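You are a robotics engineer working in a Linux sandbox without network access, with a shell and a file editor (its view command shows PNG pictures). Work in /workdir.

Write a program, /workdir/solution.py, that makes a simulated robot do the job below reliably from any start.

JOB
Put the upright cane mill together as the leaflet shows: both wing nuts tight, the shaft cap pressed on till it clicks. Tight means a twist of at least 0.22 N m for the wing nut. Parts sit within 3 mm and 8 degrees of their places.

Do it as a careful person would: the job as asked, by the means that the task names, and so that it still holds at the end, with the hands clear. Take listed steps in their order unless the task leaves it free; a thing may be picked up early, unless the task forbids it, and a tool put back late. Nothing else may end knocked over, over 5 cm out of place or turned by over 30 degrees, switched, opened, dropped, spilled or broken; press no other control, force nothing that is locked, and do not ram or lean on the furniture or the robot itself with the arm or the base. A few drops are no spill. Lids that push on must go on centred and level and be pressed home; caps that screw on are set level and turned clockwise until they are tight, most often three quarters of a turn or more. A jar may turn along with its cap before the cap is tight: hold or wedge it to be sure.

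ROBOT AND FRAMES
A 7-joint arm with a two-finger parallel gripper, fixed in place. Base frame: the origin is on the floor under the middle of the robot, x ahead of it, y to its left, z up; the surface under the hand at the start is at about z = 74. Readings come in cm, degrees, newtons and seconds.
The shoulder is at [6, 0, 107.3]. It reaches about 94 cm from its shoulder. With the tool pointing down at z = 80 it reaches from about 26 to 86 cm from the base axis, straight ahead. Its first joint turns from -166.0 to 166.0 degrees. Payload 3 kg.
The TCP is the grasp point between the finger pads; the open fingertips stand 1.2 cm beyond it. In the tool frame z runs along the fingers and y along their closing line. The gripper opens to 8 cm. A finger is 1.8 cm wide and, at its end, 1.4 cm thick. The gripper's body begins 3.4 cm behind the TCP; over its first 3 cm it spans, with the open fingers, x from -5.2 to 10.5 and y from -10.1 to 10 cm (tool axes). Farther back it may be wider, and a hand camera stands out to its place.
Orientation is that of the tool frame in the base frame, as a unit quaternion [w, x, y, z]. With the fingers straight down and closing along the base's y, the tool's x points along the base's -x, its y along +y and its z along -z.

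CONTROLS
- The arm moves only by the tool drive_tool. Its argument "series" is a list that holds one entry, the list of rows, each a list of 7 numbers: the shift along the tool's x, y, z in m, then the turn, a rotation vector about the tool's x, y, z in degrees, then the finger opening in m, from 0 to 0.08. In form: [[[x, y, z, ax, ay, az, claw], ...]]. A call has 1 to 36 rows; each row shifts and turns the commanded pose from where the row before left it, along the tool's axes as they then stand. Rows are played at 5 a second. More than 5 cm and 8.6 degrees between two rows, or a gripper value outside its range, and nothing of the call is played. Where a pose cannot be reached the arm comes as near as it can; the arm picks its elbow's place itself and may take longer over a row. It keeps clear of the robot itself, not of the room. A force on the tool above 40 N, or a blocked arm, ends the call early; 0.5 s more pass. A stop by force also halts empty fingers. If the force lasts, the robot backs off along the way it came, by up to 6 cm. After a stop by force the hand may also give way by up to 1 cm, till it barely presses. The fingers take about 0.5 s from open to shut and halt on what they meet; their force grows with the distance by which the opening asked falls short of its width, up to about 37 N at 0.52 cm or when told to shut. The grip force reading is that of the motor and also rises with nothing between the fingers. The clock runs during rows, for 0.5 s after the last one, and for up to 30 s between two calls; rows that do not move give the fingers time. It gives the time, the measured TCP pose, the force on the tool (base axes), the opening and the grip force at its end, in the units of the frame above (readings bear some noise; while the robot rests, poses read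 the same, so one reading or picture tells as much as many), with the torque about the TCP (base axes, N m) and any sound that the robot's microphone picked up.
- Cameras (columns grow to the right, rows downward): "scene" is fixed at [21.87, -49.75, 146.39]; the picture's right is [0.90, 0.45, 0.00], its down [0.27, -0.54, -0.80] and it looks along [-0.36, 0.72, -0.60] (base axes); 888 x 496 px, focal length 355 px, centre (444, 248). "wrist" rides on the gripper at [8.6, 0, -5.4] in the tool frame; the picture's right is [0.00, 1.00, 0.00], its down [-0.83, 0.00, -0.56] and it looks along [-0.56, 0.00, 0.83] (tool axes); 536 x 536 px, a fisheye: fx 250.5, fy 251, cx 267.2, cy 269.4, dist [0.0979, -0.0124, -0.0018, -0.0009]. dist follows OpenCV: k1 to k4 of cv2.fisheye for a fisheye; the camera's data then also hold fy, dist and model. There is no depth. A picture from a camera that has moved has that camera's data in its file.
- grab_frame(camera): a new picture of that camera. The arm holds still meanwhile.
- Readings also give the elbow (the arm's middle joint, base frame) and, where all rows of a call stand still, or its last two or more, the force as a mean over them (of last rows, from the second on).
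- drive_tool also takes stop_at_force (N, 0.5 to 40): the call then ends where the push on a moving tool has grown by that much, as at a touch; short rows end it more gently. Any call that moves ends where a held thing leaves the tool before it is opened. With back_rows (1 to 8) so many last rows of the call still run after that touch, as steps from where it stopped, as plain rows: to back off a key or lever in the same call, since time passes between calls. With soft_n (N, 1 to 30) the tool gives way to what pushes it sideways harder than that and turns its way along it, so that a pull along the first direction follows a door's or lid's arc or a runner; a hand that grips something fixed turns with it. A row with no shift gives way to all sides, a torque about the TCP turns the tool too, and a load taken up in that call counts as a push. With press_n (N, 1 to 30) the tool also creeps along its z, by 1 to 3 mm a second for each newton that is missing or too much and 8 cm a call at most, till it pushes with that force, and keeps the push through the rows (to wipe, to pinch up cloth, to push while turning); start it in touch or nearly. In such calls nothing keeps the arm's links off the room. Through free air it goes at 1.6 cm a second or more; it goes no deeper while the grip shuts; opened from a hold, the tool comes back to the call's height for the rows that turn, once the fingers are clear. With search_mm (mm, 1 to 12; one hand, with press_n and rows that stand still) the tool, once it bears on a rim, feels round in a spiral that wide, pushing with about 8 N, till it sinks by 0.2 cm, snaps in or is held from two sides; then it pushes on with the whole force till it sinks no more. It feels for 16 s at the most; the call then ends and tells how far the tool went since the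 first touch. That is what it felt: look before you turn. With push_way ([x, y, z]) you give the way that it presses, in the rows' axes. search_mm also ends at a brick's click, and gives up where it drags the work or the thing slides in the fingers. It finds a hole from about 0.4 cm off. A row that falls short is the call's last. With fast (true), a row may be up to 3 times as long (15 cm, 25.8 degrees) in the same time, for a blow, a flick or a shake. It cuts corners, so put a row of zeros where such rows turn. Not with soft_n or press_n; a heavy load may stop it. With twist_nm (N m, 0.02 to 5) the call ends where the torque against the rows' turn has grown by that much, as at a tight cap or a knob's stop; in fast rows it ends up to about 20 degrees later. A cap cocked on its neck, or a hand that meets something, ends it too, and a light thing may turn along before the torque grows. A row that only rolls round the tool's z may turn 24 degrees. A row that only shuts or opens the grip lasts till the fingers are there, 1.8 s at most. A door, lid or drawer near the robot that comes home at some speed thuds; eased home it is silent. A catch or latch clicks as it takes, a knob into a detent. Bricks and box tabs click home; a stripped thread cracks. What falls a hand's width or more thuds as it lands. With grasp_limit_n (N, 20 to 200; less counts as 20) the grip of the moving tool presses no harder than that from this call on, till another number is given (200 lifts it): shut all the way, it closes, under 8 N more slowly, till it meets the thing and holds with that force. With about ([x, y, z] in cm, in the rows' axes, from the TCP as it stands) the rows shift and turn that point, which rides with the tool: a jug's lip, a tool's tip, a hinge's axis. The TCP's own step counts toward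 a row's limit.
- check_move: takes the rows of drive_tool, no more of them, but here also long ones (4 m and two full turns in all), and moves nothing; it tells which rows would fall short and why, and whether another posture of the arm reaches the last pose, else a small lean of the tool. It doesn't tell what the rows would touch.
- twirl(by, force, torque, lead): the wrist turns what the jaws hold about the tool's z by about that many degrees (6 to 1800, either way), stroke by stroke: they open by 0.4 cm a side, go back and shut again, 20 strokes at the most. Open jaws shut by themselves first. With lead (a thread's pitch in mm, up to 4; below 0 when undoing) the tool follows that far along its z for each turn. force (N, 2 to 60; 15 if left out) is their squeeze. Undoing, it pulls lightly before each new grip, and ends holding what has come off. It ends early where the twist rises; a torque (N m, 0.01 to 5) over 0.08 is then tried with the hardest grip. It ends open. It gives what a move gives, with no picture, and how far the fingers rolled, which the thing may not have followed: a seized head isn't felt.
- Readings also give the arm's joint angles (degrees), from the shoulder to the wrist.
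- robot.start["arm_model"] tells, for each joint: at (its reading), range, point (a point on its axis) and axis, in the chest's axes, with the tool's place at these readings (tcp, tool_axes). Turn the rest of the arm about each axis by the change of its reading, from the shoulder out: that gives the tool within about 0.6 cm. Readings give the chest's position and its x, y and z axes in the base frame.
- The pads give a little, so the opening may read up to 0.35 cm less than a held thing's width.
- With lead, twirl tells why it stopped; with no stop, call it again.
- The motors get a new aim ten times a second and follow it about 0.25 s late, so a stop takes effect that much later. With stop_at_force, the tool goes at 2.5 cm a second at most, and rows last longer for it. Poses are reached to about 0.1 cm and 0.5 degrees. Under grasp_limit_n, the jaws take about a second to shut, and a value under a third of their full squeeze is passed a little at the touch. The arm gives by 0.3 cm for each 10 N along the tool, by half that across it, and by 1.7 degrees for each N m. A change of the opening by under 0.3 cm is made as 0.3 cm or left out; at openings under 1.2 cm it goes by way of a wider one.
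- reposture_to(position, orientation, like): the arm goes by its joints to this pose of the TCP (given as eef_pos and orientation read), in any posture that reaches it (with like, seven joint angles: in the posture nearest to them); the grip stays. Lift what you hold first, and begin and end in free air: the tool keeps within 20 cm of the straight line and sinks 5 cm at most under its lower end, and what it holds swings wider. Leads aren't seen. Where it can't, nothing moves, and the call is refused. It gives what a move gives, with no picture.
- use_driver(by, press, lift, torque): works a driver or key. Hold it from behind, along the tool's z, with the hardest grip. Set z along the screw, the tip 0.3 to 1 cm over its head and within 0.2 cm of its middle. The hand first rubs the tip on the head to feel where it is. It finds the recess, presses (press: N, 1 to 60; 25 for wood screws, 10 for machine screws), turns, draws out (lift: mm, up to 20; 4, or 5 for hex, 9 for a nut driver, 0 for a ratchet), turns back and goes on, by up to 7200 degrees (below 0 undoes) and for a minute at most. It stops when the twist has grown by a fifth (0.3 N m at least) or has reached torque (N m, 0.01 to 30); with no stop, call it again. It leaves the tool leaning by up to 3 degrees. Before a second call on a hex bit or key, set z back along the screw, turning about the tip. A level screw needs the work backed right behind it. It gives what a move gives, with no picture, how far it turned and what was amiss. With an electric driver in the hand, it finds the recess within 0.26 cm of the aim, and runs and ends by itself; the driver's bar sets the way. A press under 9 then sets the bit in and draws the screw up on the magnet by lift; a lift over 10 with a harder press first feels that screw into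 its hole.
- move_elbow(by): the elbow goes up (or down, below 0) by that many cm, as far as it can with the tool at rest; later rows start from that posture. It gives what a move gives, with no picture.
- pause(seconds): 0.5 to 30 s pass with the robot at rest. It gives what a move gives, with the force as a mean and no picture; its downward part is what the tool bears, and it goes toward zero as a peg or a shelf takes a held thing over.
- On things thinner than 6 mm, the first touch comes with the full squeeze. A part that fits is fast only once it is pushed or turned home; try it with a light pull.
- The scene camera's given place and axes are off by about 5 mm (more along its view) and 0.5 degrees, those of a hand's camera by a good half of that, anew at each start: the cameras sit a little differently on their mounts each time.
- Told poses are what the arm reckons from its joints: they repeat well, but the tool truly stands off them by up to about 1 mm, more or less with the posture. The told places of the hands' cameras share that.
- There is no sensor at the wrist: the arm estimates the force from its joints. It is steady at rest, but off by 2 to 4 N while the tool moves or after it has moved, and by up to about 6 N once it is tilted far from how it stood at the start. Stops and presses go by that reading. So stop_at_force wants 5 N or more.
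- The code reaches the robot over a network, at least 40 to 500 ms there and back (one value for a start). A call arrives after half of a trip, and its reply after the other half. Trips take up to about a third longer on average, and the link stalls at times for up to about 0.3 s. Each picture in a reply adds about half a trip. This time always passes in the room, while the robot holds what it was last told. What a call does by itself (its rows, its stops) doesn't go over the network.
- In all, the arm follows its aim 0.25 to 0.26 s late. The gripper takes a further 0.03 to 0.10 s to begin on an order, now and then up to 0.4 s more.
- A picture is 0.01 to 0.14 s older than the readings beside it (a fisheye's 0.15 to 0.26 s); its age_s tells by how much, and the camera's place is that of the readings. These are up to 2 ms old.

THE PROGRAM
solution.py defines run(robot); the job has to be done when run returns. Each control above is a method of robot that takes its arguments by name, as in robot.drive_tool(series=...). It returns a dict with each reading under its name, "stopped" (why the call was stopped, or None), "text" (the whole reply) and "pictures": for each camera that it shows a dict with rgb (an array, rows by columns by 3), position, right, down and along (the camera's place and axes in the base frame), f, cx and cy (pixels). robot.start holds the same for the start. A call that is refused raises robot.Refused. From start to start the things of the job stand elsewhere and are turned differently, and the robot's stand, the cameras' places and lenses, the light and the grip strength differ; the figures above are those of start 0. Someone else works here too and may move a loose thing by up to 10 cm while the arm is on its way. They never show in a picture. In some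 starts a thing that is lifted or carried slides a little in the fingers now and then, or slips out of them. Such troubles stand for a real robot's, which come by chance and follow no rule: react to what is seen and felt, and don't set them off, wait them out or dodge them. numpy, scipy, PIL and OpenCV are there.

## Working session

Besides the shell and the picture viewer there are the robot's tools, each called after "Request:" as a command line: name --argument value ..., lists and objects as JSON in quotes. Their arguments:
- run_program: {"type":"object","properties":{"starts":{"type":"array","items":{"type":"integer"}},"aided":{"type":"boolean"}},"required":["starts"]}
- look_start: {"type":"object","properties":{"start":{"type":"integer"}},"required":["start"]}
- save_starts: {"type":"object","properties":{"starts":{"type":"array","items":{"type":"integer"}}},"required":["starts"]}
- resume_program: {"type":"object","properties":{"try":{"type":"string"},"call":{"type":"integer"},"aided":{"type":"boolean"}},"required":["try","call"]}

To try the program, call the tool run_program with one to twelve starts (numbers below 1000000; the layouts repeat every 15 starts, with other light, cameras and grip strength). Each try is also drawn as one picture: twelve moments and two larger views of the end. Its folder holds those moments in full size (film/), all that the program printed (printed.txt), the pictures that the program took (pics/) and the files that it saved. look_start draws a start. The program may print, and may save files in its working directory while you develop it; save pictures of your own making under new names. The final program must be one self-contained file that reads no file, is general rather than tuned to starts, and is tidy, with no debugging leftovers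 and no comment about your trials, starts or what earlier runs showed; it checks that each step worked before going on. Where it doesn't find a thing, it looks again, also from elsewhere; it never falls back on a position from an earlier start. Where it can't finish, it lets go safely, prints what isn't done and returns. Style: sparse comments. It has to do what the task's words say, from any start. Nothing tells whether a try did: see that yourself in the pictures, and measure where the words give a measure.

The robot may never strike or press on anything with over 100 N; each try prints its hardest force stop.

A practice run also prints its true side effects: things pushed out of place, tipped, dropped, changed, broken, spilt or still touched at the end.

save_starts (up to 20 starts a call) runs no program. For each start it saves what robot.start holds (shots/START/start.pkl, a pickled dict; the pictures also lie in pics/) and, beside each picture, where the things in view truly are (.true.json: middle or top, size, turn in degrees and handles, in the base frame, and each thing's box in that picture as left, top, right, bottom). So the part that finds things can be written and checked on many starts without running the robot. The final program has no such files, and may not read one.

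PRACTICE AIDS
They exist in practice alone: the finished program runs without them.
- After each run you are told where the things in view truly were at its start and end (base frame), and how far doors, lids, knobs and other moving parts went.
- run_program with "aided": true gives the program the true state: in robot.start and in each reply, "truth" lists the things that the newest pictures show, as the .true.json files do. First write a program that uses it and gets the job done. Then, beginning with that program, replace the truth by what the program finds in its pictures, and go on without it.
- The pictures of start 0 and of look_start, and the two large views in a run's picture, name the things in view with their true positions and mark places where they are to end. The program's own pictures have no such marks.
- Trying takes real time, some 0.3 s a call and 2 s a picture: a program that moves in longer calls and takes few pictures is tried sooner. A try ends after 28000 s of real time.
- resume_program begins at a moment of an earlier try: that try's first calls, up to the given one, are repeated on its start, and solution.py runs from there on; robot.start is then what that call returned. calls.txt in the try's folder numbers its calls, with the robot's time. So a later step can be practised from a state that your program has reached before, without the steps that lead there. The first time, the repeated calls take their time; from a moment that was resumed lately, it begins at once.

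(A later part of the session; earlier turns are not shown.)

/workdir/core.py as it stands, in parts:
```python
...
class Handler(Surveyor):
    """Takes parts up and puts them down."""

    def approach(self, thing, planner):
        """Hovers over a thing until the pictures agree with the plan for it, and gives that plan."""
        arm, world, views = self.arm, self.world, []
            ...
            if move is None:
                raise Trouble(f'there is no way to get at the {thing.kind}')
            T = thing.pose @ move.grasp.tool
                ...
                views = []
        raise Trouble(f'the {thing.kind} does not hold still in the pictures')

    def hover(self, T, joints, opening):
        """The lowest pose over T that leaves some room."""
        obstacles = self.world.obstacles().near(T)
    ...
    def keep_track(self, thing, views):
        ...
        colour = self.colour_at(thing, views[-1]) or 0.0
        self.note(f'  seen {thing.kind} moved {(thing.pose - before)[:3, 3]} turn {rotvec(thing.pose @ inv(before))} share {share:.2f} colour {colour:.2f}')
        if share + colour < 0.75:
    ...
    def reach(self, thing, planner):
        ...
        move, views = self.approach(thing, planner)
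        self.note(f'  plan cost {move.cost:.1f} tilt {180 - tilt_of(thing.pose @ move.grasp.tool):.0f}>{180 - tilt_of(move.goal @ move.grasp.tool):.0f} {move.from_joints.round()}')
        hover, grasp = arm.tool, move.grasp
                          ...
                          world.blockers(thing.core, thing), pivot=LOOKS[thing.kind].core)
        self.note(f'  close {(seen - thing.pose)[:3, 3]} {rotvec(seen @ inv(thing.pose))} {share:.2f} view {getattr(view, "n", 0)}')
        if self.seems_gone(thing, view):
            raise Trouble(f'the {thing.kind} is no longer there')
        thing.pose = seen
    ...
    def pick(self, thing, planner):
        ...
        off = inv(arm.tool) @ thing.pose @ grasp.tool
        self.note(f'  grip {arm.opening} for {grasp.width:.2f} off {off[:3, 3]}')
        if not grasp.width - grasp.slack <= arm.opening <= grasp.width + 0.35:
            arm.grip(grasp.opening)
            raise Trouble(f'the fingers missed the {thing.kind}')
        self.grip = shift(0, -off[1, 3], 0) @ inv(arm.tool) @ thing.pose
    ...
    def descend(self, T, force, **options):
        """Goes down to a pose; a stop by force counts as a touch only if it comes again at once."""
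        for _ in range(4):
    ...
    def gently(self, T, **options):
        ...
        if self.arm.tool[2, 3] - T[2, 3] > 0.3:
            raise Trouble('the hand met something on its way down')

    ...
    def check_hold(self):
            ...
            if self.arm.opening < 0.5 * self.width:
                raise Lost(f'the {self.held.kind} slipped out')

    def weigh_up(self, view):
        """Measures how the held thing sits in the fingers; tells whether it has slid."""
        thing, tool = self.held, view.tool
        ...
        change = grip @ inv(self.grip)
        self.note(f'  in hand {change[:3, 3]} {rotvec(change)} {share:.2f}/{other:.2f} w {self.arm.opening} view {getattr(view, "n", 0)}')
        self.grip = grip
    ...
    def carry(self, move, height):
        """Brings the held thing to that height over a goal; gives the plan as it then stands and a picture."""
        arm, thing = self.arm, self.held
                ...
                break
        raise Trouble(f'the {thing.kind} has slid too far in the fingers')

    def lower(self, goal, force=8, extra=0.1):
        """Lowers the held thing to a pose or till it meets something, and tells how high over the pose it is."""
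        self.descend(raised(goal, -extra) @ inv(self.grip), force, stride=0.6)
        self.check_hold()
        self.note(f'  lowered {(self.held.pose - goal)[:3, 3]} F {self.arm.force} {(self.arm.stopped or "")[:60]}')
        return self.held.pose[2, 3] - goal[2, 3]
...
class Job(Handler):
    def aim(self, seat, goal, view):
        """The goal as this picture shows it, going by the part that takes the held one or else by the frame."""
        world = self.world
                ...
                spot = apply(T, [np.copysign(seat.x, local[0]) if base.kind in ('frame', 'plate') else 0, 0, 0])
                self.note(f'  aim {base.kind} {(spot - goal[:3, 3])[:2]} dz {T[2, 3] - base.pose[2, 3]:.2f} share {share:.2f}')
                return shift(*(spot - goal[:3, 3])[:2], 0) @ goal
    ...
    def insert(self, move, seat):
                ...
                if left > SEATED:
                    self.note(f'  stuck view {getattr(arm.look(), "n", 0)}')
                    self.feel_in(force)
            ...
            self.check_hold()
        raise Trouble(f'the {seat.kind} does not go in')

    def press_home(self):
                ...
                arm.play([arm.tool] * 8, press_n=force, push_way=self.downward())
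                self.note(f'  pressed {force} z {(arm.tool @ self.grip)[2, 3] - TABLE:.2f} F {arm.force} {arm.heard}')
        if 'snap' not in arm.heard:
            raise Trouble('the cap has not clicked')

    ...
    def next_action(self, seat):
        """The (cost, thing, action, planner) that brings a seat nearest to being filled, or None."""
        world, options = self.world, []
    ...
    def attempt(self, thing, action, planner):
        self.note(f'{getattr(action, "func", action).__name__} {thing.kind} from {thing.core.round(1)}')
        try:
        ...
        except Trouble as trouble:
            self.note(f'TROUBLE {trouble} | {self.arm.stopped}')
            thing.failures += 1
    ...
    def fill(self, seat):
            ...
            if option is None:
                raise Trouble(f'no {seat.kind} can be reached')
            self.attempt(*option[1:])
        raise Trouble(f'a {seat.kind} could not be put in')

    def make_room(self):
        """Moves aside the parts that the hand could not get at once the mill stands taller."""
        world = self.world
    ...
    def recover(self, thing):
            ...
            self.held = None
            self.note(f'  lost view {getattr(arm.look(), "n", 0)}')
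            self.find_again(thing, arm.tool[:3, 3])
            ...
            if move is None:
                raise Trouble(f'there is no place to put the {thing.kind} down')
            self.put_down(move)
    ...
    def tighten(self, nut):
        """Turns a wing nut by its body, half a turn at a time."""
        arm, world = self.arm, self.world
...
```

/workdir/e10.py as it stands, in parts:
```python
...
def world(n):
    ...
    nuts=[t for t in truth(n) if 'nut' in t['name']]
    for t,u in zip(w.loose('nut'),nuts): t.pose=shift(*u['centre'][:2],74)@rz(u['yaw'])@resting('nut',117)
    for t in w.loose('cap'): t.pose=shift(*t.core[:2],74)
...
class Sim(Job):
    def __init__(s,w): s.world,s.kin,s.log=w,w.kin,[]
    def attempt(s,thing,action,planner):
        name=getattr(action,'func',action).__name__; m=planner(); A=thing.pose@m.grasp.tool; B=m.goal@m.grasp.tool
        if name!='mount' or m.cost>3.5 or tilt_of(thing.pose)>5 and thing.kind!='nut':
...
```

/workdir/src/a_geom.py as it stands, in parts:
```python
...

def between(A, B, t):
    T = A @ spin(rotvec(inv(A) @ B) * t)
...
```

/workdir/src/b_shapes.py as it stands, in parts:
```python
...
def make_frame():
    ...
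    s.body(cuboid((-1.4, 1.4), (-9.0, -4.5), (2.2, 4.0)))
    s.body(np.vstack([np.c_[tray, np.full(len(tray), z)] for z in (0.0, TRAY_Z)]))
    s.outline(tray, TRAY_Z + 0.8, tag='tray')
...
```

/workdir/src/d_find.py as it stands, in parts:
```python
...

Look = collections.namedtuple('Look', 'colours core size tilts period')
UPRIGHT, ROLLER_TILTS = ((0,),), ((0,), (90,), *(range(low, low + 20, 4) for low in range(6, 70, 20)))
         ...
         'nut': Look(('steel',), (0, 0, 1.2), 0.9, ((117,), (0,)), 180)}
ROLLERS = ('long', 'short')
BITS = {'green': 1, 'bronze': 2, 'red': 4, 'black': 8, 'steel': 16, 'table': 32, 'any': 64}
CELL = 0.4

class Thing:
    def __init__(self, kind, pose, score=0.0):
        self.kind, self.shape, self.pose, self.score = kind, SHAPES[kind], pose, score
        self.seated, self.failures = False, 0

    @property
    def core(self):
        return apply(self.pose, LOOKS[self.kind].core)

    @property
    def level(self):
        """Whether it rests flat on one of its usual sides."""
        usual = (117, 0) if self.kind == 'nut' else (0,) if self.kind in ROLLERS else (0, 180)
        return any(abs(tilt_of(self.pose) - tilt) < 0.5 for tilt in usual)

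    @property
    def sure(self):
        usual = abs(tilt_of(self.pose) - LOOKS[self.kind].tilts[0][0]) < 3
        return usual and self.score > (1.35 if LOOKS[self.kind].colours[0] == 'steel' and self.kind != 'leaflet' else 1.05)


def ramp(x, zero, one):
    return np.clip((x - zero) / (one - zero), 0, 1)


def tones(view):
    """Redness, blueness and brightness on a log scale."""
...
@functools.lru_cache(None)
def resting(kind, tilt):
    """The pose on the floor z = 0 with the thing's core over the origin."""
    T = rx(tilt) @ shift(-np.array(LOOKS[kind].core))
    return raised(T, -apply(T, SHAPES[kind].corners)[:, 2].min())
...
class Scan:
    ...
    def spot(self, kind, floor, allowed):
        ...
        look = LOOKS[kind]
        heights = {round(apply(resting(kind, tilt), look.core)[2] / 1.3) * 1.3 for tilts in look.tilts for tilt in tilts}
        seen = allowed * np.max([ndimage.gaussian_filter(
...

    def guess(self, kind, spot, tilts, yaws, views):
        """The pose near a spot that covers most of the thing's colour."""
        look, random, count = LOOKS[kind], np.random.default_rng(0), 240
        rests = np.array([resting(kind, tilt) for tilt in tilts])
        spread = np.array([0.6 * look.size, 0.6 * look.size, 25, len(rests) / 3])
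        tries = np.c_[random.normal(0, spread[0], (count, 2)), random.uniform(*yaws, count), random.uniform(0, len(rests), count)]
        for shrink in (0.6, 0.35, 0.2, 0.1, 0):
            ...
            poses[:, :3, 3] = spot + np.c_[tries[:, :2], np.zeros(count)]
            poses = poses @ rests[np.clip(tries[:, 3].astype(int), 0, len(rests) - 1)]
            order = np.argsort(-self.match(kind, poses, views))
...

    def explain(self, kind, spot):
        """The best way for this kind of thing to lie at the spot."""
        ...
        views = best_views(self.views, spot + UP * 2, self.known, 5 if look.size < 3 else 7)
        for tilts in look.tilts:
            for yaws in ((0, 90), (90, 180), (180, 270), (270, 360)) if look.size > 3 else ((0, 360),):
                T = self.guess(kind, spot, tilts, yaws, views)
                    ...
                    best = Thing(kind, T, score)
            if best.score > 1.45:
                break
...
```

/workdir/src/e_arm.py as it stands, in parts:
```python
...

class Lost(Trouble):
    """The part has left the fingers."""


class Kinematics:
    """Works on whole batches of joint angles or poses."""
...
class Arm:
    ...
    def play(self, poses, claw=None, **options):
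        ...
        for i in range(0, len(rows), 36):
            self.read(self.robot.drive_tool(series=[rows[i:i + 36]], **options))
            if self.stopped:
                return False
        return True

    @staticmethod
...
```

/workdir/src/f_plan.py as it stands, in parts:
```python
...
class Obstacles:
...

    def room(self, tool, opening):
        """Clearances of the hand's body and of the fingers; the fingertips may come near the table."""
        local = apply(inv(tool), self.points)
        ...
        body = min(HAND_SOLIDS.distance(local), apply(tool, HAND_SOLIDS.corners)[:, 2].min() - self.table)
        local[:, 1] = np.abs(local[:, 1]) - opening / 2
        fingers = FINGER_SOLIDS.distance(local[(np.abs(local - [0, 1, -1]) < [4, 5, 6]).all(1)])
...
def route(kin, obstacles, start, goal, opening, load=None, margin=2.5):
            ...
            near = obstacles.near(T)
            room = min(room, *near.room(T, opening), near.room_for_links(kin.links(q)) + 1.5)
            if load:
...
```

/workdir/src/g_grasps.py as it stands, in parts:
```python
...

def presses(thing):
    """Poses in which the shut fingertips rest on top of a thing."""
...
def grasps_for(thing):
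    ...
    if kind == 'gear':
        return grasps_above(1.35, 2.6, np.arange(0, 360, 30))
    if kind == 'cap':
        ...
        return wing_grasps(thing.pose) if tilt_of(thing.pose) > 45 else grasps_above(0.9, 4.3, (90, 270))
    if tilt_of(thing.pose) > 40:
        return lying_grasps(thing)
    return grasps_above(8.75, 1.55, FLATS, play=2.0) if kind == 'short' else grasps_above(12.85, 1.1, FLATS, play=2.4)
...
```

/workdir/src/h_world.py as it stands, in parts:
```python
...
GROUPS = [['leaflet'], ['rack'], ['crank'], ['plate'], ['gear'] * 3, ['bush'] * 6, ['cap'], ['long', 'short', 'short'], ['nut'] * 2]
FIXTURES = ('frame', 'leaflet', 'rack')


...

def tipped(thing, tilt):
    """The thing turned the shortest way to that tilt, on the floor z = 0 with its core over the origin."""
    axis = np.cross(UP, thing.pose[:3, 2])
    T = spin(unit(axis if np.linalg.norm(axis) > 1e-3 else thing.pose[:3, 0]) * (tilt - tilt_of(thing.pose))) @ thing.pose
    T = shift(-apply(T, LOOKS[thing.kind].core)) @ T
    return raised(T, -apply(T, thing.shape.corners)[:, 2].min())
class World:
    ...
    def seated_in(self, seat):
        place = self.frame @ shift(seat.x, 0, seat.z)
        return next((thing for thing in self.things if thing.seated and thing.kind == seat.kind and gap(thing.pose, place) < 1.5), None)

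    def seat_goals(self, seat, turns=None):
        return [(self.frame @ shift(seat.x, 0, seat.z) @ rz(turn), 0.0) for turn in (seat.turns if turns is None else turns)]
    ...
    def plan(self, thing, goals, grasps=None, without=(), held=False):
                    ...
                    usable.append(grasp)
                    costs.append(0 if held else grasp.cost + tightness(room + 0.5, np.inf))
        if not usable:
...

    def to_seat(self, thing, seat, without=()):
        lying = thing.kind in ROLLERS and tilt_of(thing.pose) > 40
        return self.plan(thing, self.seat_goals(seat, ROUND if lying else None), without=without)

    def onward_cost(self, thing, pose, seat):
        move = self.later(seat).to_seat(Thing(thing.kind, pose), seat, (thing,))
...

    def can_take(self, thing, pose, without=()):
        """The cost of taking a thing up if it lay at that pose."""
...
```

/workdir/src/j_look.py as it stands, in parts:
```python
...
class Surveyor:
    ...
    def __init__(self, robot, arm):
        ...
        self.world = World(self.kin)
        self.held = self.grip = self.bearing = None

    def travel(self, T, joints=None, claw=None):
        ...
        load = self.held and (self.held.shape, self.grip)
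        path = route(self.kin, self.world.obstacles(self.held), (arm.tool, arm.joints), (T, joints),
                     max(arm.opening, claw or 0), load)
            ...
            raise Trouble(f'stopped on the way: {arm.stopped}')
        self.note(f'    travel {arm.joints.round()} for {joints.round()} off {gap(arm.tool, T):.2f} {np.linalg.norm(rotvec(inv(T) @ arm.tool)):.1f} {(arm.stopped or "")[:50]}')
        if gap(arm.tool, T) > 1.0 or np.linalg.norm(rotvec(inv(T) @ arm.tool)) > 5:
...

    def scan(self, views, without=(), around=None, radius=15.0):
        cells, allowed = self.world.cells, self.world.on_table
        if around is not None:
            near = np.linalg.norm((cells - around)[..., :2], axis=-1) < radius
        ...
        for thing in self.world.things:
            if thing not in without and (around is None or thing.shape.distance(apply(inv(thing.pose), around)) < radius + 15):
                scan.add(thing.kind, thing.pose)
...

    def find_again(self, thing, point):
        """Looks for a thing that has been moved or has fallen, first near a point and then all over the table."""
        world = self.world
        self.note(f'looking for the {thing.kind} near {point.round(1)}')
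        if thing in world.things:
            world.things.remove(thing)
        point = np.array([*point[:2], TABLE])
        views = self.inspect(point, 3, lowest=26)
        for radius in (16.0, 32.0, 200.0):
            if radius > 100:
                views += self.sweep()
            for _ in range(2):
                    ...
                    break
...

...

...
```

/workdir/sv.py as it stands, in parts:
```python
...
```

```bash
cd /workdir; sed -n '66,84p;214,290p' runs/029_start43/log.txt | cut -c1-200; sed -n '268,300p' runs/029_start31/log.txt | cut -c1-160
```

```text
 221 fetch nut from [62.  -3.5 74.7]
 244     travel [  13.   33.  -16.  122.   18.   28. -106.] for [ -3.  32.   0. 122.   0.  26. -94.] off 0.03 0.4 
 244   seen nut moved [0.06 0.1  0.  ] turn [ 0. -0.  2.] share 0.48 colour 0.95
 244   plan cost 2.8 tilt 0>0 [ -3.  36.   0. 121.   0.  23. -93.]
 251   close [-0.    0.01  0.  ] [-0.   -0.    0.31] 0.50 view 26
 260   grip 1.55 for 1.92 off [ 0.02 -0.01  0.02]
 271     travel [ 17.  59. -49.  98.  56.  50.  63.] for [-26.  43.  -0. 102.  -0.  35.  95.] off 0.14 0.2 
 274   lowered [0.04 0.03 0.04] F [-1.  -0.8  1.7] 
 277 looking for the nut near [ 65.1 -28.8  74.7]
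 282     travel [ 18.  34. -54.  97.  31.  65.  16.] for [-26.  23.   0.  98.   0.  59.  34.] off 0.13 0.3 
 288     travel [ -26.   45.  -20.   62.   25.   86. -136.] for [ -38.   44.    0.   63.   12.   83. -131.] off 0.08 0.5 
 293     travel [  3.  -1. -36. 134.  14.  35. -44.] for [-33.  -0.   0. 134.  15.  34. -44.] off 0.10 0.3 
 293   16.0 (array([ 65.1, -28.6,  74.7]), 117, np.float32(1.12))
 298     travel [  0.  35. -30. 102.  22.  49. -39.] for [-26.  31.   0. 103.   0.  46. -26.] off 0.09 0.3 
 304     travel [ -23.   41.   -8.   85.    7.   54. -153.] for [ -29.   41.    0.   85.    0.   54. -149.] off 0.06 0.4 
 304   16.0 (array([ 65.2, -28.8,  74.7]), 117, np.float32(1.15))
 304 mount long from [75.2 16.2 77.7]
 314     travel [  14.   44.   -0.   96.  -14.   29. -137.] for [  14.   44.   -0.   95.  -13.   29. -138.] off 0.17 0.2 
 314   seen long moved [-0.04  0.02  0.02] turn [-0.03 -0.05 -0.19] share 0.51 colour 0.98
 762 mount nut from [ 40.8 -24.3  74.7]
 770     travel [-33.  30.   3. 123. -16.  64. -10.] for [-30.  30.  -0. 123. -14.  64. -11.] off 0.06 0.1 
 770   seen nut moved [ 0.03 -0.13  0.  ] turn [0.   0.   0.61] share 0.36 colour 0.91
 770   plan cost 0.5 tilt 38>79 [-29.  34.  -1. 122. -15.  61. -11.]
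 773   close [-0.02  0.02  0.  ] [0.   0.   0.52] 0.37 view 84
 776   grip 4.25 for 4.30 off [ 0.01  0.03 -0.04]
 786     travel [ -34.   60.   39.   72.   22.  113. -129.] for [  -9.   53.    0.   69.   44.  124. -143.] off 0.15 0.1 
 786   in hand [ 0.12  0.03 -0.03] [-0.06 -1.45  0.09] 0.53/0.55 w 4.25 view 85
 786   aim frame [0.09 0.06] dz 0.01 share 0.48
 790   lowered [-0.06  0.    0.11] F [-0.4  0.4  5.3] 
 793   confirm [ 0.01 -0.02  0.  ] 0.4 0.51 dz 0.01 0.51 view 86
 800     travel [-16.  11.  24. 122.  -6.  48. -34.] for [  8.  10.   0. 122.   0.  48. -38.] off 0.06 0.4 
 800   nut [-0.03 -0.02 -0.  ] -1.8 0.41 j7 -33.5 view 87
 807   stroke 75 sum 75 w 1.66 M [-0.13  0.   -0.07] was -0.04 F [ 0.7  3.3 -0.5] 
 819   stroke 174 sum 250 w 1.66 M [ 0.2  -0.04 -0.07] was -0.07 F [-2.8 -0.1 -0.6] 
 827   stroke 180 sum 430 w 1.63 M [ 0.02 -0.15  0.15] was -0.03 F [-1.9  0.3 -0.4] 
 836   stroke 180 sum 609 w 1.63 M [-0.08 -0.03  0.03] was -0.1 F [-3.2  1.3 -0.9] 
 849   stroke 180 sum 789 w 1.63 M [ 0.25 -0.06  0.13] was -0.21 F [ 1.   1.8 -0.7] 
 861   stroke 181 sum 970 w 1.63 M [ 0.23  0.03 -0.13] was -0.17 F [ 0.5  1.  -1.4] 
 874   stroke 181 sum 1151 w 1.63 M [ 0.18 -0.03  0.05] was -0.21 F [ 0.5  0.8 -0.6] 
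 884   stroke 179 sum 1331 w 1.66 M [ 0.29 -0.03 -0.03] was -0.14 F [-2.2  1.3  0.4] 
 897   stroke 180 sum 1511 w 1.66 M [ 0.22  0.07 -0.04] was -0.27 F [-1.8  0.3 -1.6] 
 908   stroke 180 sum 1691 w 1.63 M [-0.17  0.04 -0.1 ] was -0.21 F [-0.7  0.5  0.6] 
 920   stroke 180 sum 1871 w 1.66 M [0.27 0.06 0.12] was -0.11 F [-1.7  0.6 -1. ] 
 929   stroke 180 sum 2052 w 1.63 M [ 0.26 -0.02 -0.16] was -0.17 F [-4.4  2.1  1.1] 
 939   stroke 180 sum 2231 w 1.63 M [ 0.23 -0.22  0.22] was -0.04 F [ 2.4  1.8 -1.5] stopped in row 10: the torque grew by the amount asked; the commanded 
 951   stroke 9 sum 2240 w 1.55 M [ 0.33 -0.11  0.17] was 0.34 F [ 1.2 -0.4  0.5] stopped in row 2: the torque grew by the amount asked; the commanded p
 956   stroke 11 sum 2251 w 1.55 M [-0.03 -0.09  0.08] was -0.01 F [0.  0.  0.3] stopped in row 2: the torque grew by the amount asked; the commanded p
 961   stroke 10 sum 2261 w 1.55 M [ 0.19 -0.16  0.22] was -0.08 F [-1.3  1.9  0.5] stopped in row 2: the torque grew by the amount asked; the commanded p
 969   stroke 8 sum 2269 w 1.59 M [ 0.01 -0.23  0.15] was 0.12 F [ 0.7 -0.4  0.3] stopped in row 2: the torque grew by the amount asked; the commanded p
 977   stroke 9 sum 2277 w 1.63 M [ 0.18 -0.36  0.19] was 0.13 F [-0.3 -0.2 -0.6] stopped in row 2: the torque grew by the amount asked; the commanded p
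 983   stroke 2 sum 2279 w 1.63 M [ 0.13 -0.03 -0.01] was -0.08 F [-1.6  1.6  0.2] stopped in row 2: the torque grew by the amount asked; the commanded p
 988   stroke 3 sum 2282 w 1.7 M [-0.07  0.05  0.42] was -0.32 F [0.7 1.  0.1] stopped in row 2: the torque grew by the amount asked; the commanded p
 990   tight M [0.11 0.07 1.7 ] w 2.18
 992   confirm [-0.01  0.01  0.  ] 0.4 0.22 dz 0.02 0.22 view 88
 992 mount nut from [ 65.2 -28.8  74.7]
 999     travel [ -34.   64.   15.   58.  -15.   89. -178.] for [ -25.   63.   -0.   59.   -2.   88. -184.] off 0.16 0.4 
 999   seen nut moved [0.29 0.41 0.  ] turn [ -0.     0.   -21.05] share 0.27 colour 0.55
1002     travel [ -38.   64.   16.   60.   -6.   87. -162.] for [ -28.   62.    0.   61.    7.   86. -168.] off 0.06 0.5 
1002   seen nut moved [-0.09  0.22  0.  ] turn [-0.   -0.   -4.84] share 0.24 colour 0.68
1002   plan cost 0.9 tilt 30>87 [ -29.   64.    1.   62.    9.   83. -165.]
1006   close [-0.01 -0.02  0.  ] [ 0.   -0.    0.24] 0.21 view 91
1010   grip 4.14 for 4.30 off [0.01 0.03 0.08]
1023     travel [  24.   22.   15.  132. -138.   69.  -22.] for [  39.   21.   -0.  131. -137.   65.  -19.] off 0.12 0.4 
1023   in hand [-0.95  0.04  0.63] [-0.77 21.97  2.66] 0.22/0.37 w 4.14 view 92
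1026     travel [  19.   15.   14.  127. -124.   38.  -40.] for [  33.   15.   -0.  126. -124.   36.  -38.] off 0.03 0.2 
1026   in hand [-0.06  0.01  0.01] [-0.05  1.    0.21] 0.31/0.35 w 4.14 view 93
1026   aim frame [-0.02  0.07] dz 0.00 share 0.60
1034   lowered [0.01 0.02 0.07] F [1.2 1.8 0.7] 
1035    !  ['heard: thud'] [60.66 30.71 93.12] [ 0.   2.  -2.1] 4.96
1037   confirm [ 0.01 -0.    0.  ] 0.1 0.07 dz -0.01 0.07 view 94
1043     travel [  7.  23.  24. 105. -11.  54. -54.] for [ 29.  22.   0. 105.   0.  53. -61.] off 0.06 0.2 
1043   nut [0.04 0.02 0.  ] -5.4 0.23 j7 -54.2 view 95
1058   stroke 93 sum 93 w 0.74 M [-0.1  -0.28  0.12] was -0.17 F [ 2.9 -2.3 -1.1] 
1069    ! stopped in row 4: the force on the tool passed its limit at 40 N (the readings are from after the stop); the commanded pose is now the measured one [] [61.95 30.49 92.48] [ 0.5 -0.3 -1.8] 0.
1069   stroke 34 sum 127 w 0.7 M [ 0.12 -0.25 -0.11] was -0.11 F [ 0.5 -0.3 -1.8] stopped in row 4: the force on the tool passed its limit at 40 N (the 
1074    ! stopped in row 2: the force on the tool passed its limit at 40 N (the readings are from after the stop); the commanded pose is now the measured one [] [61.93 30.53 92.6 ] [ 1.1  0.8 -1. ] 0.
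1074   stroke 6 sum 133 w 0.7 M [ 0.09 -0.16  0.04] was -0.2 F [ 1.1  0.8 -1. ] stopped in row 2: the force on the tool passed its limit at 40 N (the 
1080    ! stopped in row 2: the force on the tool passed its limit at 40 N (the readings are from after the stop); the commanded pose is now the measured one [] [61.91 30.57 92.51] [ 0.7  1.4 -1.7] 0.
1080   stroke 8 sum 141 w 0.74 M [ 0.06 -0.13  0.05] was -0.03 F [ 0.7  1.4 -1.7] stopped in row 2: the force on the tool passed its limit at 40 N (the 
1085    ! stopped in row 2: the force on the tool passed its limit at 40 N (the readings are from after the stop); the commanded pose is now the measured one [] [61.94 30.55 92.53] [ 1.2  0.  -0.7] 0.
1085   stroke 6 sum 147 w 0.74 M [ 0.12 -0.3  -0.17] was -0.1 F [ 1.2  0.  -0.7] stopped in row 2: the force on the tool passed its limit at 40 N (the 
1093    ! stopped in row 2: the force on the tool passed its limit at 40 N (the readings are from after the stop); the commanded pose is now the measured one [] [61.89 30.59 92.56] [ 0.7  2.1 -1. ] 0.
1093   stroke 6 sum 153 w 0.74 M [-0.08  0.05 -0.01] was -0.1 F [ 0.7  2.1 -1. ] stopped in row 2: the force on the tool passed its limit at 40 N (the 
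1102    ! stopped in row 2: the force on the tool passed its limit at 40 N (the readings are from after the stop); the commanded pose is now the measured one [] [61.92 30.53 92.48] [ 1.1  1.4 -0.7] 0.
1102   stroke 5 sum 158 w 0.7 M [-0.04  0.06  0.03] was -0.11 F [ 1.1  1.4 -0.7] stopped in row 2: the force on the tool passed its limit at 40 N (the 
1109    ! stopped in row 2: the force on the tool passed its limit at 40 N (the readings are from after the stop); the commanded pose is now the measured one [] [61.9  30.59 92.57] [-0.1  2.  -0.5] 0.
1109   stroke 3 sum 161 w 0.7 M [ 0.08 -0.19 -0.08] was -0.1 F [-0.1  2.  -0.5] stopped in row 2: the force on the tool passed its limit at 40 N (the 
1117    ! stopped in row 2: the force on the tool passed its limit at 40 N (the readings are from after the stop); the commanded pose is now the measured one [] [61.93 30.57 92.61] [ 0.5  1.6 -0.9] 0.
1117   stroke 1 sum 162 w 0.7 M [-0.02 -0.04  0.02] was 0.03 F [ 0.5  1.6 -0.9] stopped in row 2: the force on the tool passed its limit at 40 N (the 
1125    ! stopped in row 2: the force on the tool passed its limit at 40 N (the readings are from after the stop); the commanded pose is now the measured one [] [61.91 30.55 92.5 ] [ 0.1  0.8 -0.8] 0.
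1125   stroke 7 sum 169 w 0.74 M [-0.27 -0.07  0.15] was 0.02 F [ 0.1  0.8 -0.8] stopped in row 2: the force on the tool passed its limit at 40 N (the 
1133   stroke 102 sum 271 w 0.74 M [ 0.13 -0.12 -0.29] was 0.07 F [ 1.8 -2.1 -0.9] 
1145    ! stopped in row 4: the force on the tool passed its limit at 40 N (the readings are from after the stop); the commanded pose is now the measured one [] [61.95 30.53 92.53] [ 0.5 -1.4 -0.2] 0.
1145   stroke 39 sum 310 w 0.7 M [ 0.14 -0.07  0.17] was 0.0 F [ 0.5 -1.4 -0.2] stopped in row 4: the force on the tool passed its limit at 40 N (the 
1150    ! stopped in row 2: the force on the tool passed its limit at 40 N (the readings are from after the stop); the commanded pose is now the measured one [] [61.91 30.56 92.4 ] [-0.6  0.6 -1.5] 0.
1150   stroke 7 sum 317 w 0.74 M [ 0.1  -0.06  0.1 ] was 0.1 F [-0.6  0.6 -1.5] stopped in row 2: the force on the tool passed its limit at 40 N (the 
1078     travel [ 14.  -9.  -5. 127.  -1.  62.   1.] for [  9.  -8.  -0. 127.   0.  61.  -0.] off 0.04 0.0 
1081     travel [22. 24.  3. 85. -1. 72.  1.] for [24. 23. -0. 85.  0. 72. -0.] off 0.08 0.1 
1084     travel [ 28.  -9.  10. 127.   2.  61.  -1.] for [ 39.  -8.  -0. 127.   0.  61.  -0.] off 0.10 0.1 
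1088     travel [40. 24. 18. 85. -8. 72.  4.] for [54. 23. -0. 85.  0. 72. -0.] off 0.05 0.2 
1091     travel [ 43.  -9.  24. 127.   4.  62.  -3.] for [ 69.  -8.  -0. 127.   0.  61.  -0.] off 0.02 0.2 
1094     travel [ 61.  26.  28.  85. -12.  72.   7.] for [84. 23. -0. 85.  0. 72. -0.] off 0.07 0.3 
1098     travel [ 63. -10.  34. 127.   6.  62.  -5.] for [ 99.  -8.  -0. 127.   0.  61.  -0.] off 0.09 0.3 
1098   200.0 (array([55.6, 21.3, 75.2]), 0, np.float32(0.82))
1111     travel [ 25.  15.  -2. 129.   0.  36.  23.] for [ 23.  14.  -0. 129.   0.  36.  23.] off 0.27 0.4 
1117     travel [   3.   17.   13.  126.   -6.   38. -100.] for [  16.   16.   -0.  127.    0.   37. -104.] off 0.03 0.3 
1117   200.0 (array([55.8, 20.7, 75.2]), 0, np.float32(0.95))
1126     travel [  7.  15.  15. 130.  -7.  36. -93.] for [ 23.  14.  -0. 129.   0.  36. -97.] off 0.09 0.3 
1132     travel [ 20.   6.   5. 142.  -1.  33.  26.] for [ 26.   6.  -0. 142.   0.  32.  26.] off 0.03 0.4 
1132 "solution.py", line 2221, in run
    body(job)
    ~~~~^^^^^
  File "solution.py", line 2214, in body
    job.assemble()
    ~~~~~~~~~~~~^^
  File "solution.py", line 2158, in assemble
    self.fill(seat)
    ~~~~~~~~~^^^^^^
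  File "solution.py", line 2082, in fill
    self.attempt(*option[1:])
    ~~~~~~~~~~~~^^^^^^^^^^^^^
  File "solution.py", line 2070, in attempt
    self.recover(thing)
    ~~~~~~~~~~~~^^^^^^^
  File "solution.py", line 2102, in recover
    self.find_again(thing, arm.tool[:3, 3])
    ~~~~~~~~~~~~~~~^^^^^^^^^^^^^^^^^^^^^^^^
  File "solution.py", line 1756, in find_again
    raise Trouble(f'a {thing.kind} is nowhere in sight')
```

```bash
cd /workdir; cat > e22.py <<'EOF'
from rv import *
d=rdir(29,43); shots=[Shot(d,n) for n in (27,28,29,30,31,89,90,91)]; vs=[s.view for s in shots]
spot=np.array([65.2,-28.8,74]); S=SHAPES['nut']; core=LOOKS['nut'].core
res=[]
for tilt,roll in ((117,0),(97.6,13.1),(97.6,-13.1)):
    R=ry(roll)@rx(tilt)@shift(-np.array(core)); R=raised(R,-apply(R,S.corners)[:,2].min())
    best=(0,None)
    for yaw in range(0,360,30):
        T=align(S,shift(spot)@rz(yaw)@R,vs[3:],(.3,.3,0,0,0,15),pivot=core); T,sh=fit(S,T,vs,pivot=core)
        if sh>best[0]: best=(sh,T)
    T,sh=fit(S,best[1],vs,FREE,(3,2,1.5,1.5,1.5),pivot=core)
    e=Rotation.from_matrix(T[:3,:3]).as_euler('ZYX',degrees=True)
    print(tilt,roll,round(best[0],2),round(sh,2),e,apply(T,S.corners)[:,2].min()); res.append(best[1] if sh<.3 else T)
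save('v/a.png',[overlay(v,[(S,res[int(__import__("sys").argv[1])])],300,g=.9) for v in vs[3:]],5)
EOF
rm -f v/a.png; python3 e22.py 1
```

```text
117 0 0.26 0.29 [ 52.69    5.244 109.366] 73.97549519416295
97.6 13.1 0.41 0.48 [55.302 12.978 97.906] 74.0676283535613
97.6 -13.1 0.26 0.27 [ 53.763 -10.36   98.674] 74.04786070675961
```

```bash
cd /workdir; cat > ed.py <<'EOF'
def sub(f,a,b,n=1):
    f='src/'+f if '/' not in f and f[1]=='_' and f[0]!='t' else f
    s=open(f).read(); assert s.count(a)>=1,(f,a); open(f,'w').write(s.replace(a,b) if n==0 else s.replace(a,b,n))
def cut(f,a,b,new):
    """Replaces from the start of a up to the start of b (None: the end)."""
    f='src/'+f; s=open(f).read(); i=s.index(a); j=len(s) if b is None else s.index(b,i+1); open(f,'w').write(s[:i]+new+s[j:])
EOF
python3 - <<'EOF'
from ed import *
sub('b_shapes.py',"for z in (0.0, TRAY_Z)]))","for z in (2.0, TRAY_Z)]))")
cut('d_find.py',"Look = collections","ROLLERS = (",'''def rests(*tilts):
    return tuple((rest if isinstance(rest, tuple) else (rest, 0),) for rest in tilts)


# A rest is a tilt about x and a roll about y. Rests come in groups that are tried together, the usual one first.
Look = collections.namedtuple('Look', 'colours core size rests period')
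ROLLER_RESTS = rests(0, 90) + tuple(tuple((tilt, 0) for tilt in range(low, low + 20, 4)) for low in (6, 26, 46, 66))
LOOKS = {'frame': Look(('green',), (0, 0, 3), 6.0, rests(0), 360),
         'leaflet': Look(('steel', 'green', 'black', 'bronze', 'red'), (0, 9, 5), 7.0, rests(0), 360),
         'rack': Look(('bronze', 'black'), (0, 0, 2.6), 6.0, rests(0), 360),
         'crank': Look(('red', 'bronze'), (6.5, 0, 2.9), 3.5, rests(0), 360),
         'plate': Look(('green',), (0, 0, 0.7), 6.0, rests(0), 180),
         'gear': Look(('black', 'steel'), (0, 0, 1.1), 1.5, rests(0, 180, 90), 180),
         'bush': Look(('bronze', 'black', 'red'), (0, 0, 1.4), 0.9, rests(0, 180, 90, 70), 0),
         'cap': Look(('black', 'steel'), (0, 0, 1.0), 0.7, rests(0, 180, 90), 0),
         'long': Look(('steel', 'black'), (0, 0, 5), 1.6, ROLLER_RESTS, 60),
         'short': Look(('steel', 'black'), (0, 0, 5), 1.6, ROLLER_RESTS, 60),
         'nut': Look(('steel',), (0, 0, 1.2), 0.9, rests(117, 0, (97.6, 13.1), (97.6, -13.1)), 180)}
''')
cut('d_find.py',"class Thing:","def ramp(",'''class Thing:
    def __init__(self, kind, pose, score=0.0, share=0.0):
        self.kind, self.shape, self.pose, self.score, self.share = kind, SHAPES[kind], pose, score, share
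        self.seated, self.tight, self.failures = False, False, []

    @property
    def core(self):
        return apply(self.pose, LOOKS[self.kind].core)

    @property
    def level(self):
        """Whether it rests squarely on one of its sides."""
        usual = (117, 97.4, 0) if self.kind == 'nut' else (0,) if self.kind in ROLLERS else (0, 180)
        return any(abs(tilt_of(self.pose) - tilt) < 0.5 for tilt in usual)

    @property
    def lying(self):
        return self.kind != 'nut' and tilt_of(self.pose) > 40

    @property
    def sure(self):
        usual = abs(tilt_of(self.pose) - LOOKS[self.kind].rests[0][0][0]) < 3
        return usual and self.score > (1.35 if LOOKS[self.kind].colours[0] == 'steel' and self.kind != 'leaflet' else 1.05)


''')
sub('d_find.py','''def resting(kind, tilt):
    """The pose on the floor z = 0 with the thing's core over the origin."""
    T = rx(tilt) @ shift''','''def resting(kind, tilt, roll=0):
    """The pose on the floor z = 0 with the thing's core over the origin."""
    T = ry(roll) @ rx(tilt) @ shift''')
sub('d_find.py',"apply(resting(kind, tilt), look.core)[2] / 1.3) * 1.3 for tilts in look.tilts for tilt in tilts}","apply(resting(kind, *rest), look.core)[2] / 1.3) * 1.3 for group in look.rests for rest in group}")
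sub('d_find.py',"def guess(self, kind, spot, tilts, yaws, views):","def guess(self, kind, spot, group, yaws, views):")
sub('d_find.py','''        rests = np.array([resting(kind, tilt) for tilt in tilts])
        spread = np.array([0.6 * look.size, 0.6 * look.size, 25, len(rests) / 3])
        tries = np.c_[random.normal(0, spread[0], (count, 2)), random.uniform(*yaws, count), random.uniform(0, len(rests), count)]''','''        ways = np.array([resting(kind, *rest) for rest in group])
        spread = np.array([0.6 * look.size, 0.6 * look.size, 25, len(ways) / 3])
        tries = np.c_[random.normal(0, spread[0], (count, 2)), random.uniform(*yaws, count), random.uniform(0, len(ways), count)]''')
sub('d_find.py',"poses @ rests[np.clip(tries[:, 3].astype(int), 0, len(rests) - 1)]","poses @ ways[np.clip(tries[:, 3].astype(int), 0, len(ways) - 1)]")
cut('d_find.py',"        for tilts in look.tilts:\n            for yaws","            if best.score > 1.45",'''        for group in look.rests:
            for yaws in ((0, 90), (90, 180), (180, 270), (270, 360)) if look.size > 3 else ((0, 360),):
                T = self.guess(kind, spot, group, yaws, views)
                lean = 0.3 * (len(group) > 1)
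                T, share = fit(SHAPES[kind], T, views, (1, 1, lean, lean, lean, 0.5),
                               (5, 3, 2) if look.size < 3 else (8, 5, 3, 2), self.known, pivot=look.core)
                score = self.match(kind, T[None], views)[0] + share + 0.08 * (group == look.rests[0])
                if kind in ROLLERS:
                    score += longness(T, views, self.known) * (0.4 if kind == 'long' else -0.4)
                if kind not in FIXTURES:
                    score -= ramp(self.overlap(kind, T), 0.4, 0.9)
                if best is None or score > best.score:
                    best = Thing(kind, T, score, share)
''')
sub('d_find.py','''    def explain(self, kind, spot):''','''    def overlap(self, kind, T):
        """How deep a thing would reach into the known ones."""
        points = apply(T, SHAPES[kind].points[::2])
        return max((-shape.distance(apply(inv(at), points)).min() for shape, at in self.known
                    if shape is not SHAPES['leaflet'] and gap(at, T) < 32), default=0.0)

    def explain(self, kind, spot):''')
sub('d_find.py',"ROLLERS = ('long', 'short')\n","ROLLERS, FIXTURES = ('long', 'short'), ('frame', 'leaflet', 'rack')\n")
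sub('h_world.py',"FIXTURES = ('frame', 'leaflet', 'rack')\n","")

# planning
sub('f_plan.py','''    def room(self, tool, opening):
        """Clearances of the hand's body and of the fingers; the fingertips may come near the table."""''','''    def room(self, tool, opening, solid=False):
        """Clearances of the hand's body and of the fingers; solid counts the gap between the fingers as filled."""''')
sub('f_plan.py',"local[:, 1] = np.abs(local[:, 1]) - opening / 2","local[:, 1] = np.maximum(np.abs(local[:, 1]) - opening / 2, 1.2 if solid else -9)")
sub('f_plan.py',"*near.room(T, opening), near.room_for_links","*near.room(T, opening, True), near.room_for_links")

# grasps
sub('g_grasps.py',"        return grasps_above(1.35, 2.6, np.arange(0, 360, 30))","        return grasps_above(1.35, 2.6, FLATS - 30) + grasps_above(1.35, 2.96, FLATS, cost=0.3)")
sub('g_grasps.py',"    if tilt_of(thing.pose) > 40:\n","    if thing.lying:\n")
sub('g_grasps.py','''def presses(thing):''','''def pivots(thing, axis):
    """Rough grasps that close along a level axis, so that the thing can be turned about it."""
    grasps = []
    for turn, pitch, aside, back in itertools.product((90, 270), (-55, -45, -35, -20, 0, 20, 30), (0, 0.5, -0.5), (0, 0.55)):
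        tool = inv(thing.pose) @ hold(thing.core, pitch, heading(axis) + turn) @ shift(aside, 0, -back)
        x, y, z = apply(inv(tool), thing.shape.points).T
        width = np.ptp(y[np.maximum(np.abs(x), np.abs(z - 0.3)) < PAD])
        grasps.append(Grasp(tool, width, width + 1.2, pitch_cost(pitch) / 3 + abs(aside) + back / 2, 1.1))
    return grasps


def presses(thing):''')

# world
sub('h_world.py','''def tipped(thing, tilt):
    """The thing turned the shortest way to that tilt, on the floor z = 0 with its core over the origin."""
    axis = np.cross(UP, thing.pose[:3, 2])
    T = spin(unit(axis if np.linalg.norm(axis) > 1e-3 else thing.pose[:3, 0]) * (tilt - tilt_of(thing.pose))) @ thing.pose
''','''def tilt_axis(thing):
    axis = np.cross(UP, thing.pose[:3, 2])
    return unit(axis if np.linalg.norm(axis) > 1e-3 else thing.pose[:3, 0])


def tipped(thing, tilt, axis=None):
    """The thing turned the shortest way to that tilt, on the floor z = 0 with its core over the origin."""
    T = spin((tilt_axis(thing) if axis is None else axis) * (tilt - tilt_of(thing.pose))) @ thing.pose
''')
sub('h_world.py','''                    costs.append(0 if held else grasp.cost + tightness(room + 0.5, np.inf))''','''                    failed = sum(gap(T, thing.pose @ grasp.tool) < 1.5 and angle_between(T, thing.pose @ grasp.tool) < 25
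                                 for T in thing.failures)
                    costs.append(0 if held else grasp.cost + tightness(room + 0.5, np.inf) + 1.5 * failed)''')
sub('a_geom.py','''def between(A, B, t):''','''def angle_between(A, B):
    return float(np.degrees(np.arccos(np.clip(((A[:3, :3] * B[:3, :3]).sum() - 1) / 2, -1, 1))))


def between(A, B, t):''')
import re,glob
for f in glob.glob('src/*.py'):
    s=open(f).read(); t=re.sub(r"np\.linalg\.norm\(rotvec\(inv\(([\w.]+)\) @ ([\w.]+)\)\)",r"angle_between(\1, \2)",s)
    if t!=s: open(f,'w').write(t)
cut('h_world.py',"    def to_seat(self","    def onward_cost",'''    def to_seat(self, thing, seat, without=()):
        if not thing.lying or thing.kind in ROLLERS:
            return self.plan(thing, self.seat_goals(seat, ROUND if thing.lying else None), without=without)

''')
sub('h_world.py','''        lying = thing.kind in ROLLERS and tilt_of(thing.pose) > 40
        tilt = 90 if lying else LOOKS[thing.kind].tilts[0][0]
        places, known = [], {}''','''        tilt = tilt_of(thing.pose) if thing.kind == 'nut' else 90 * thing.lying
        places, known = [], {}''')
sub('h_world.py','''    def can_take(self''','''    def righter(self, thing):
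        """A planner that turns a fallen bush, gear or cap a quarter turn toward upright."""
        places = self.spare_places(thing, 90, 2)

        def planner():
            over = tilt_of(thing.pose) > 135
            leans = (0, 5) if over and thing.kind == 'gear' else (0, 8, 15)
            moves = [self.plan(thing, [(T @ tipped(thing, 90 * over + lean, axis), cost + lean / 12)
                                       for lean in leans for T, cost in places], pivots(thing, axis))
                     for axis in (ring(1, 8) if tilt_of(thing.pose) > 179 else [tilt_axis(thing)])]
            return min(filter(None, moves), key=lambda move: move.cost, default=None)
        return planner

    def put_away(self, thing, grip, width):
        """The cheapest way to put the held thing on the table."""
        tilts = (117, 0) if thing.kind == 'nut' else (0, 90) if thing.kind in ROLLERS else (0, 90, 180)[:1 + 2 * thing.lying]
        goals = [(T @ tipped(thing, tilt), cost + k) for k, tilt in enumerate(tilts) for T, cost in self.spare_places(thing, tilt, 3)]
        return self.plan(thing, goals, [Grasp(inv(grip), width, width + RELEASE, 0, 1.0)], held=True)

    def can_take(self''')
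sub('h_world.py','''    def seat_goals(''','''    def done(self, seat):
        thing = self.seated_in(seat)
        return thing is not None and (thing.tight or seat.kind != 'nut')

    def seat_goals(''')
sub('h_world.py',"and gap(thing.pose, place) < 1.5), None)","and gap(thing.pose, place) < 1.2), None)")

# arm
sub('e_arm.py','''            self.read(self.robot.drive_tool(series=[rows[i:i + 36]], **options))
''','''            try:
                self.read(self.robot.drive_tool(series=[rows[i:i + 36]], **options))
            except self.robot.Refused as refusal:
                raise Trouble(f'a move was refused: {refusal}')
''')
sub('e_arm.py','''class Lost(Trouble):
    """The part has left the fingers."""


''','')

# looking
cut('j_look.py',"        path = route(","        self.note(f'    travel",'''        obstacles, widest = self.world.obstacles(self.held), max(arm.opening, claw or 0)
        path = route(self.kin, obstacles, (arm.tool, arm.joints), (T, joints), widest, load)
        clear = 0
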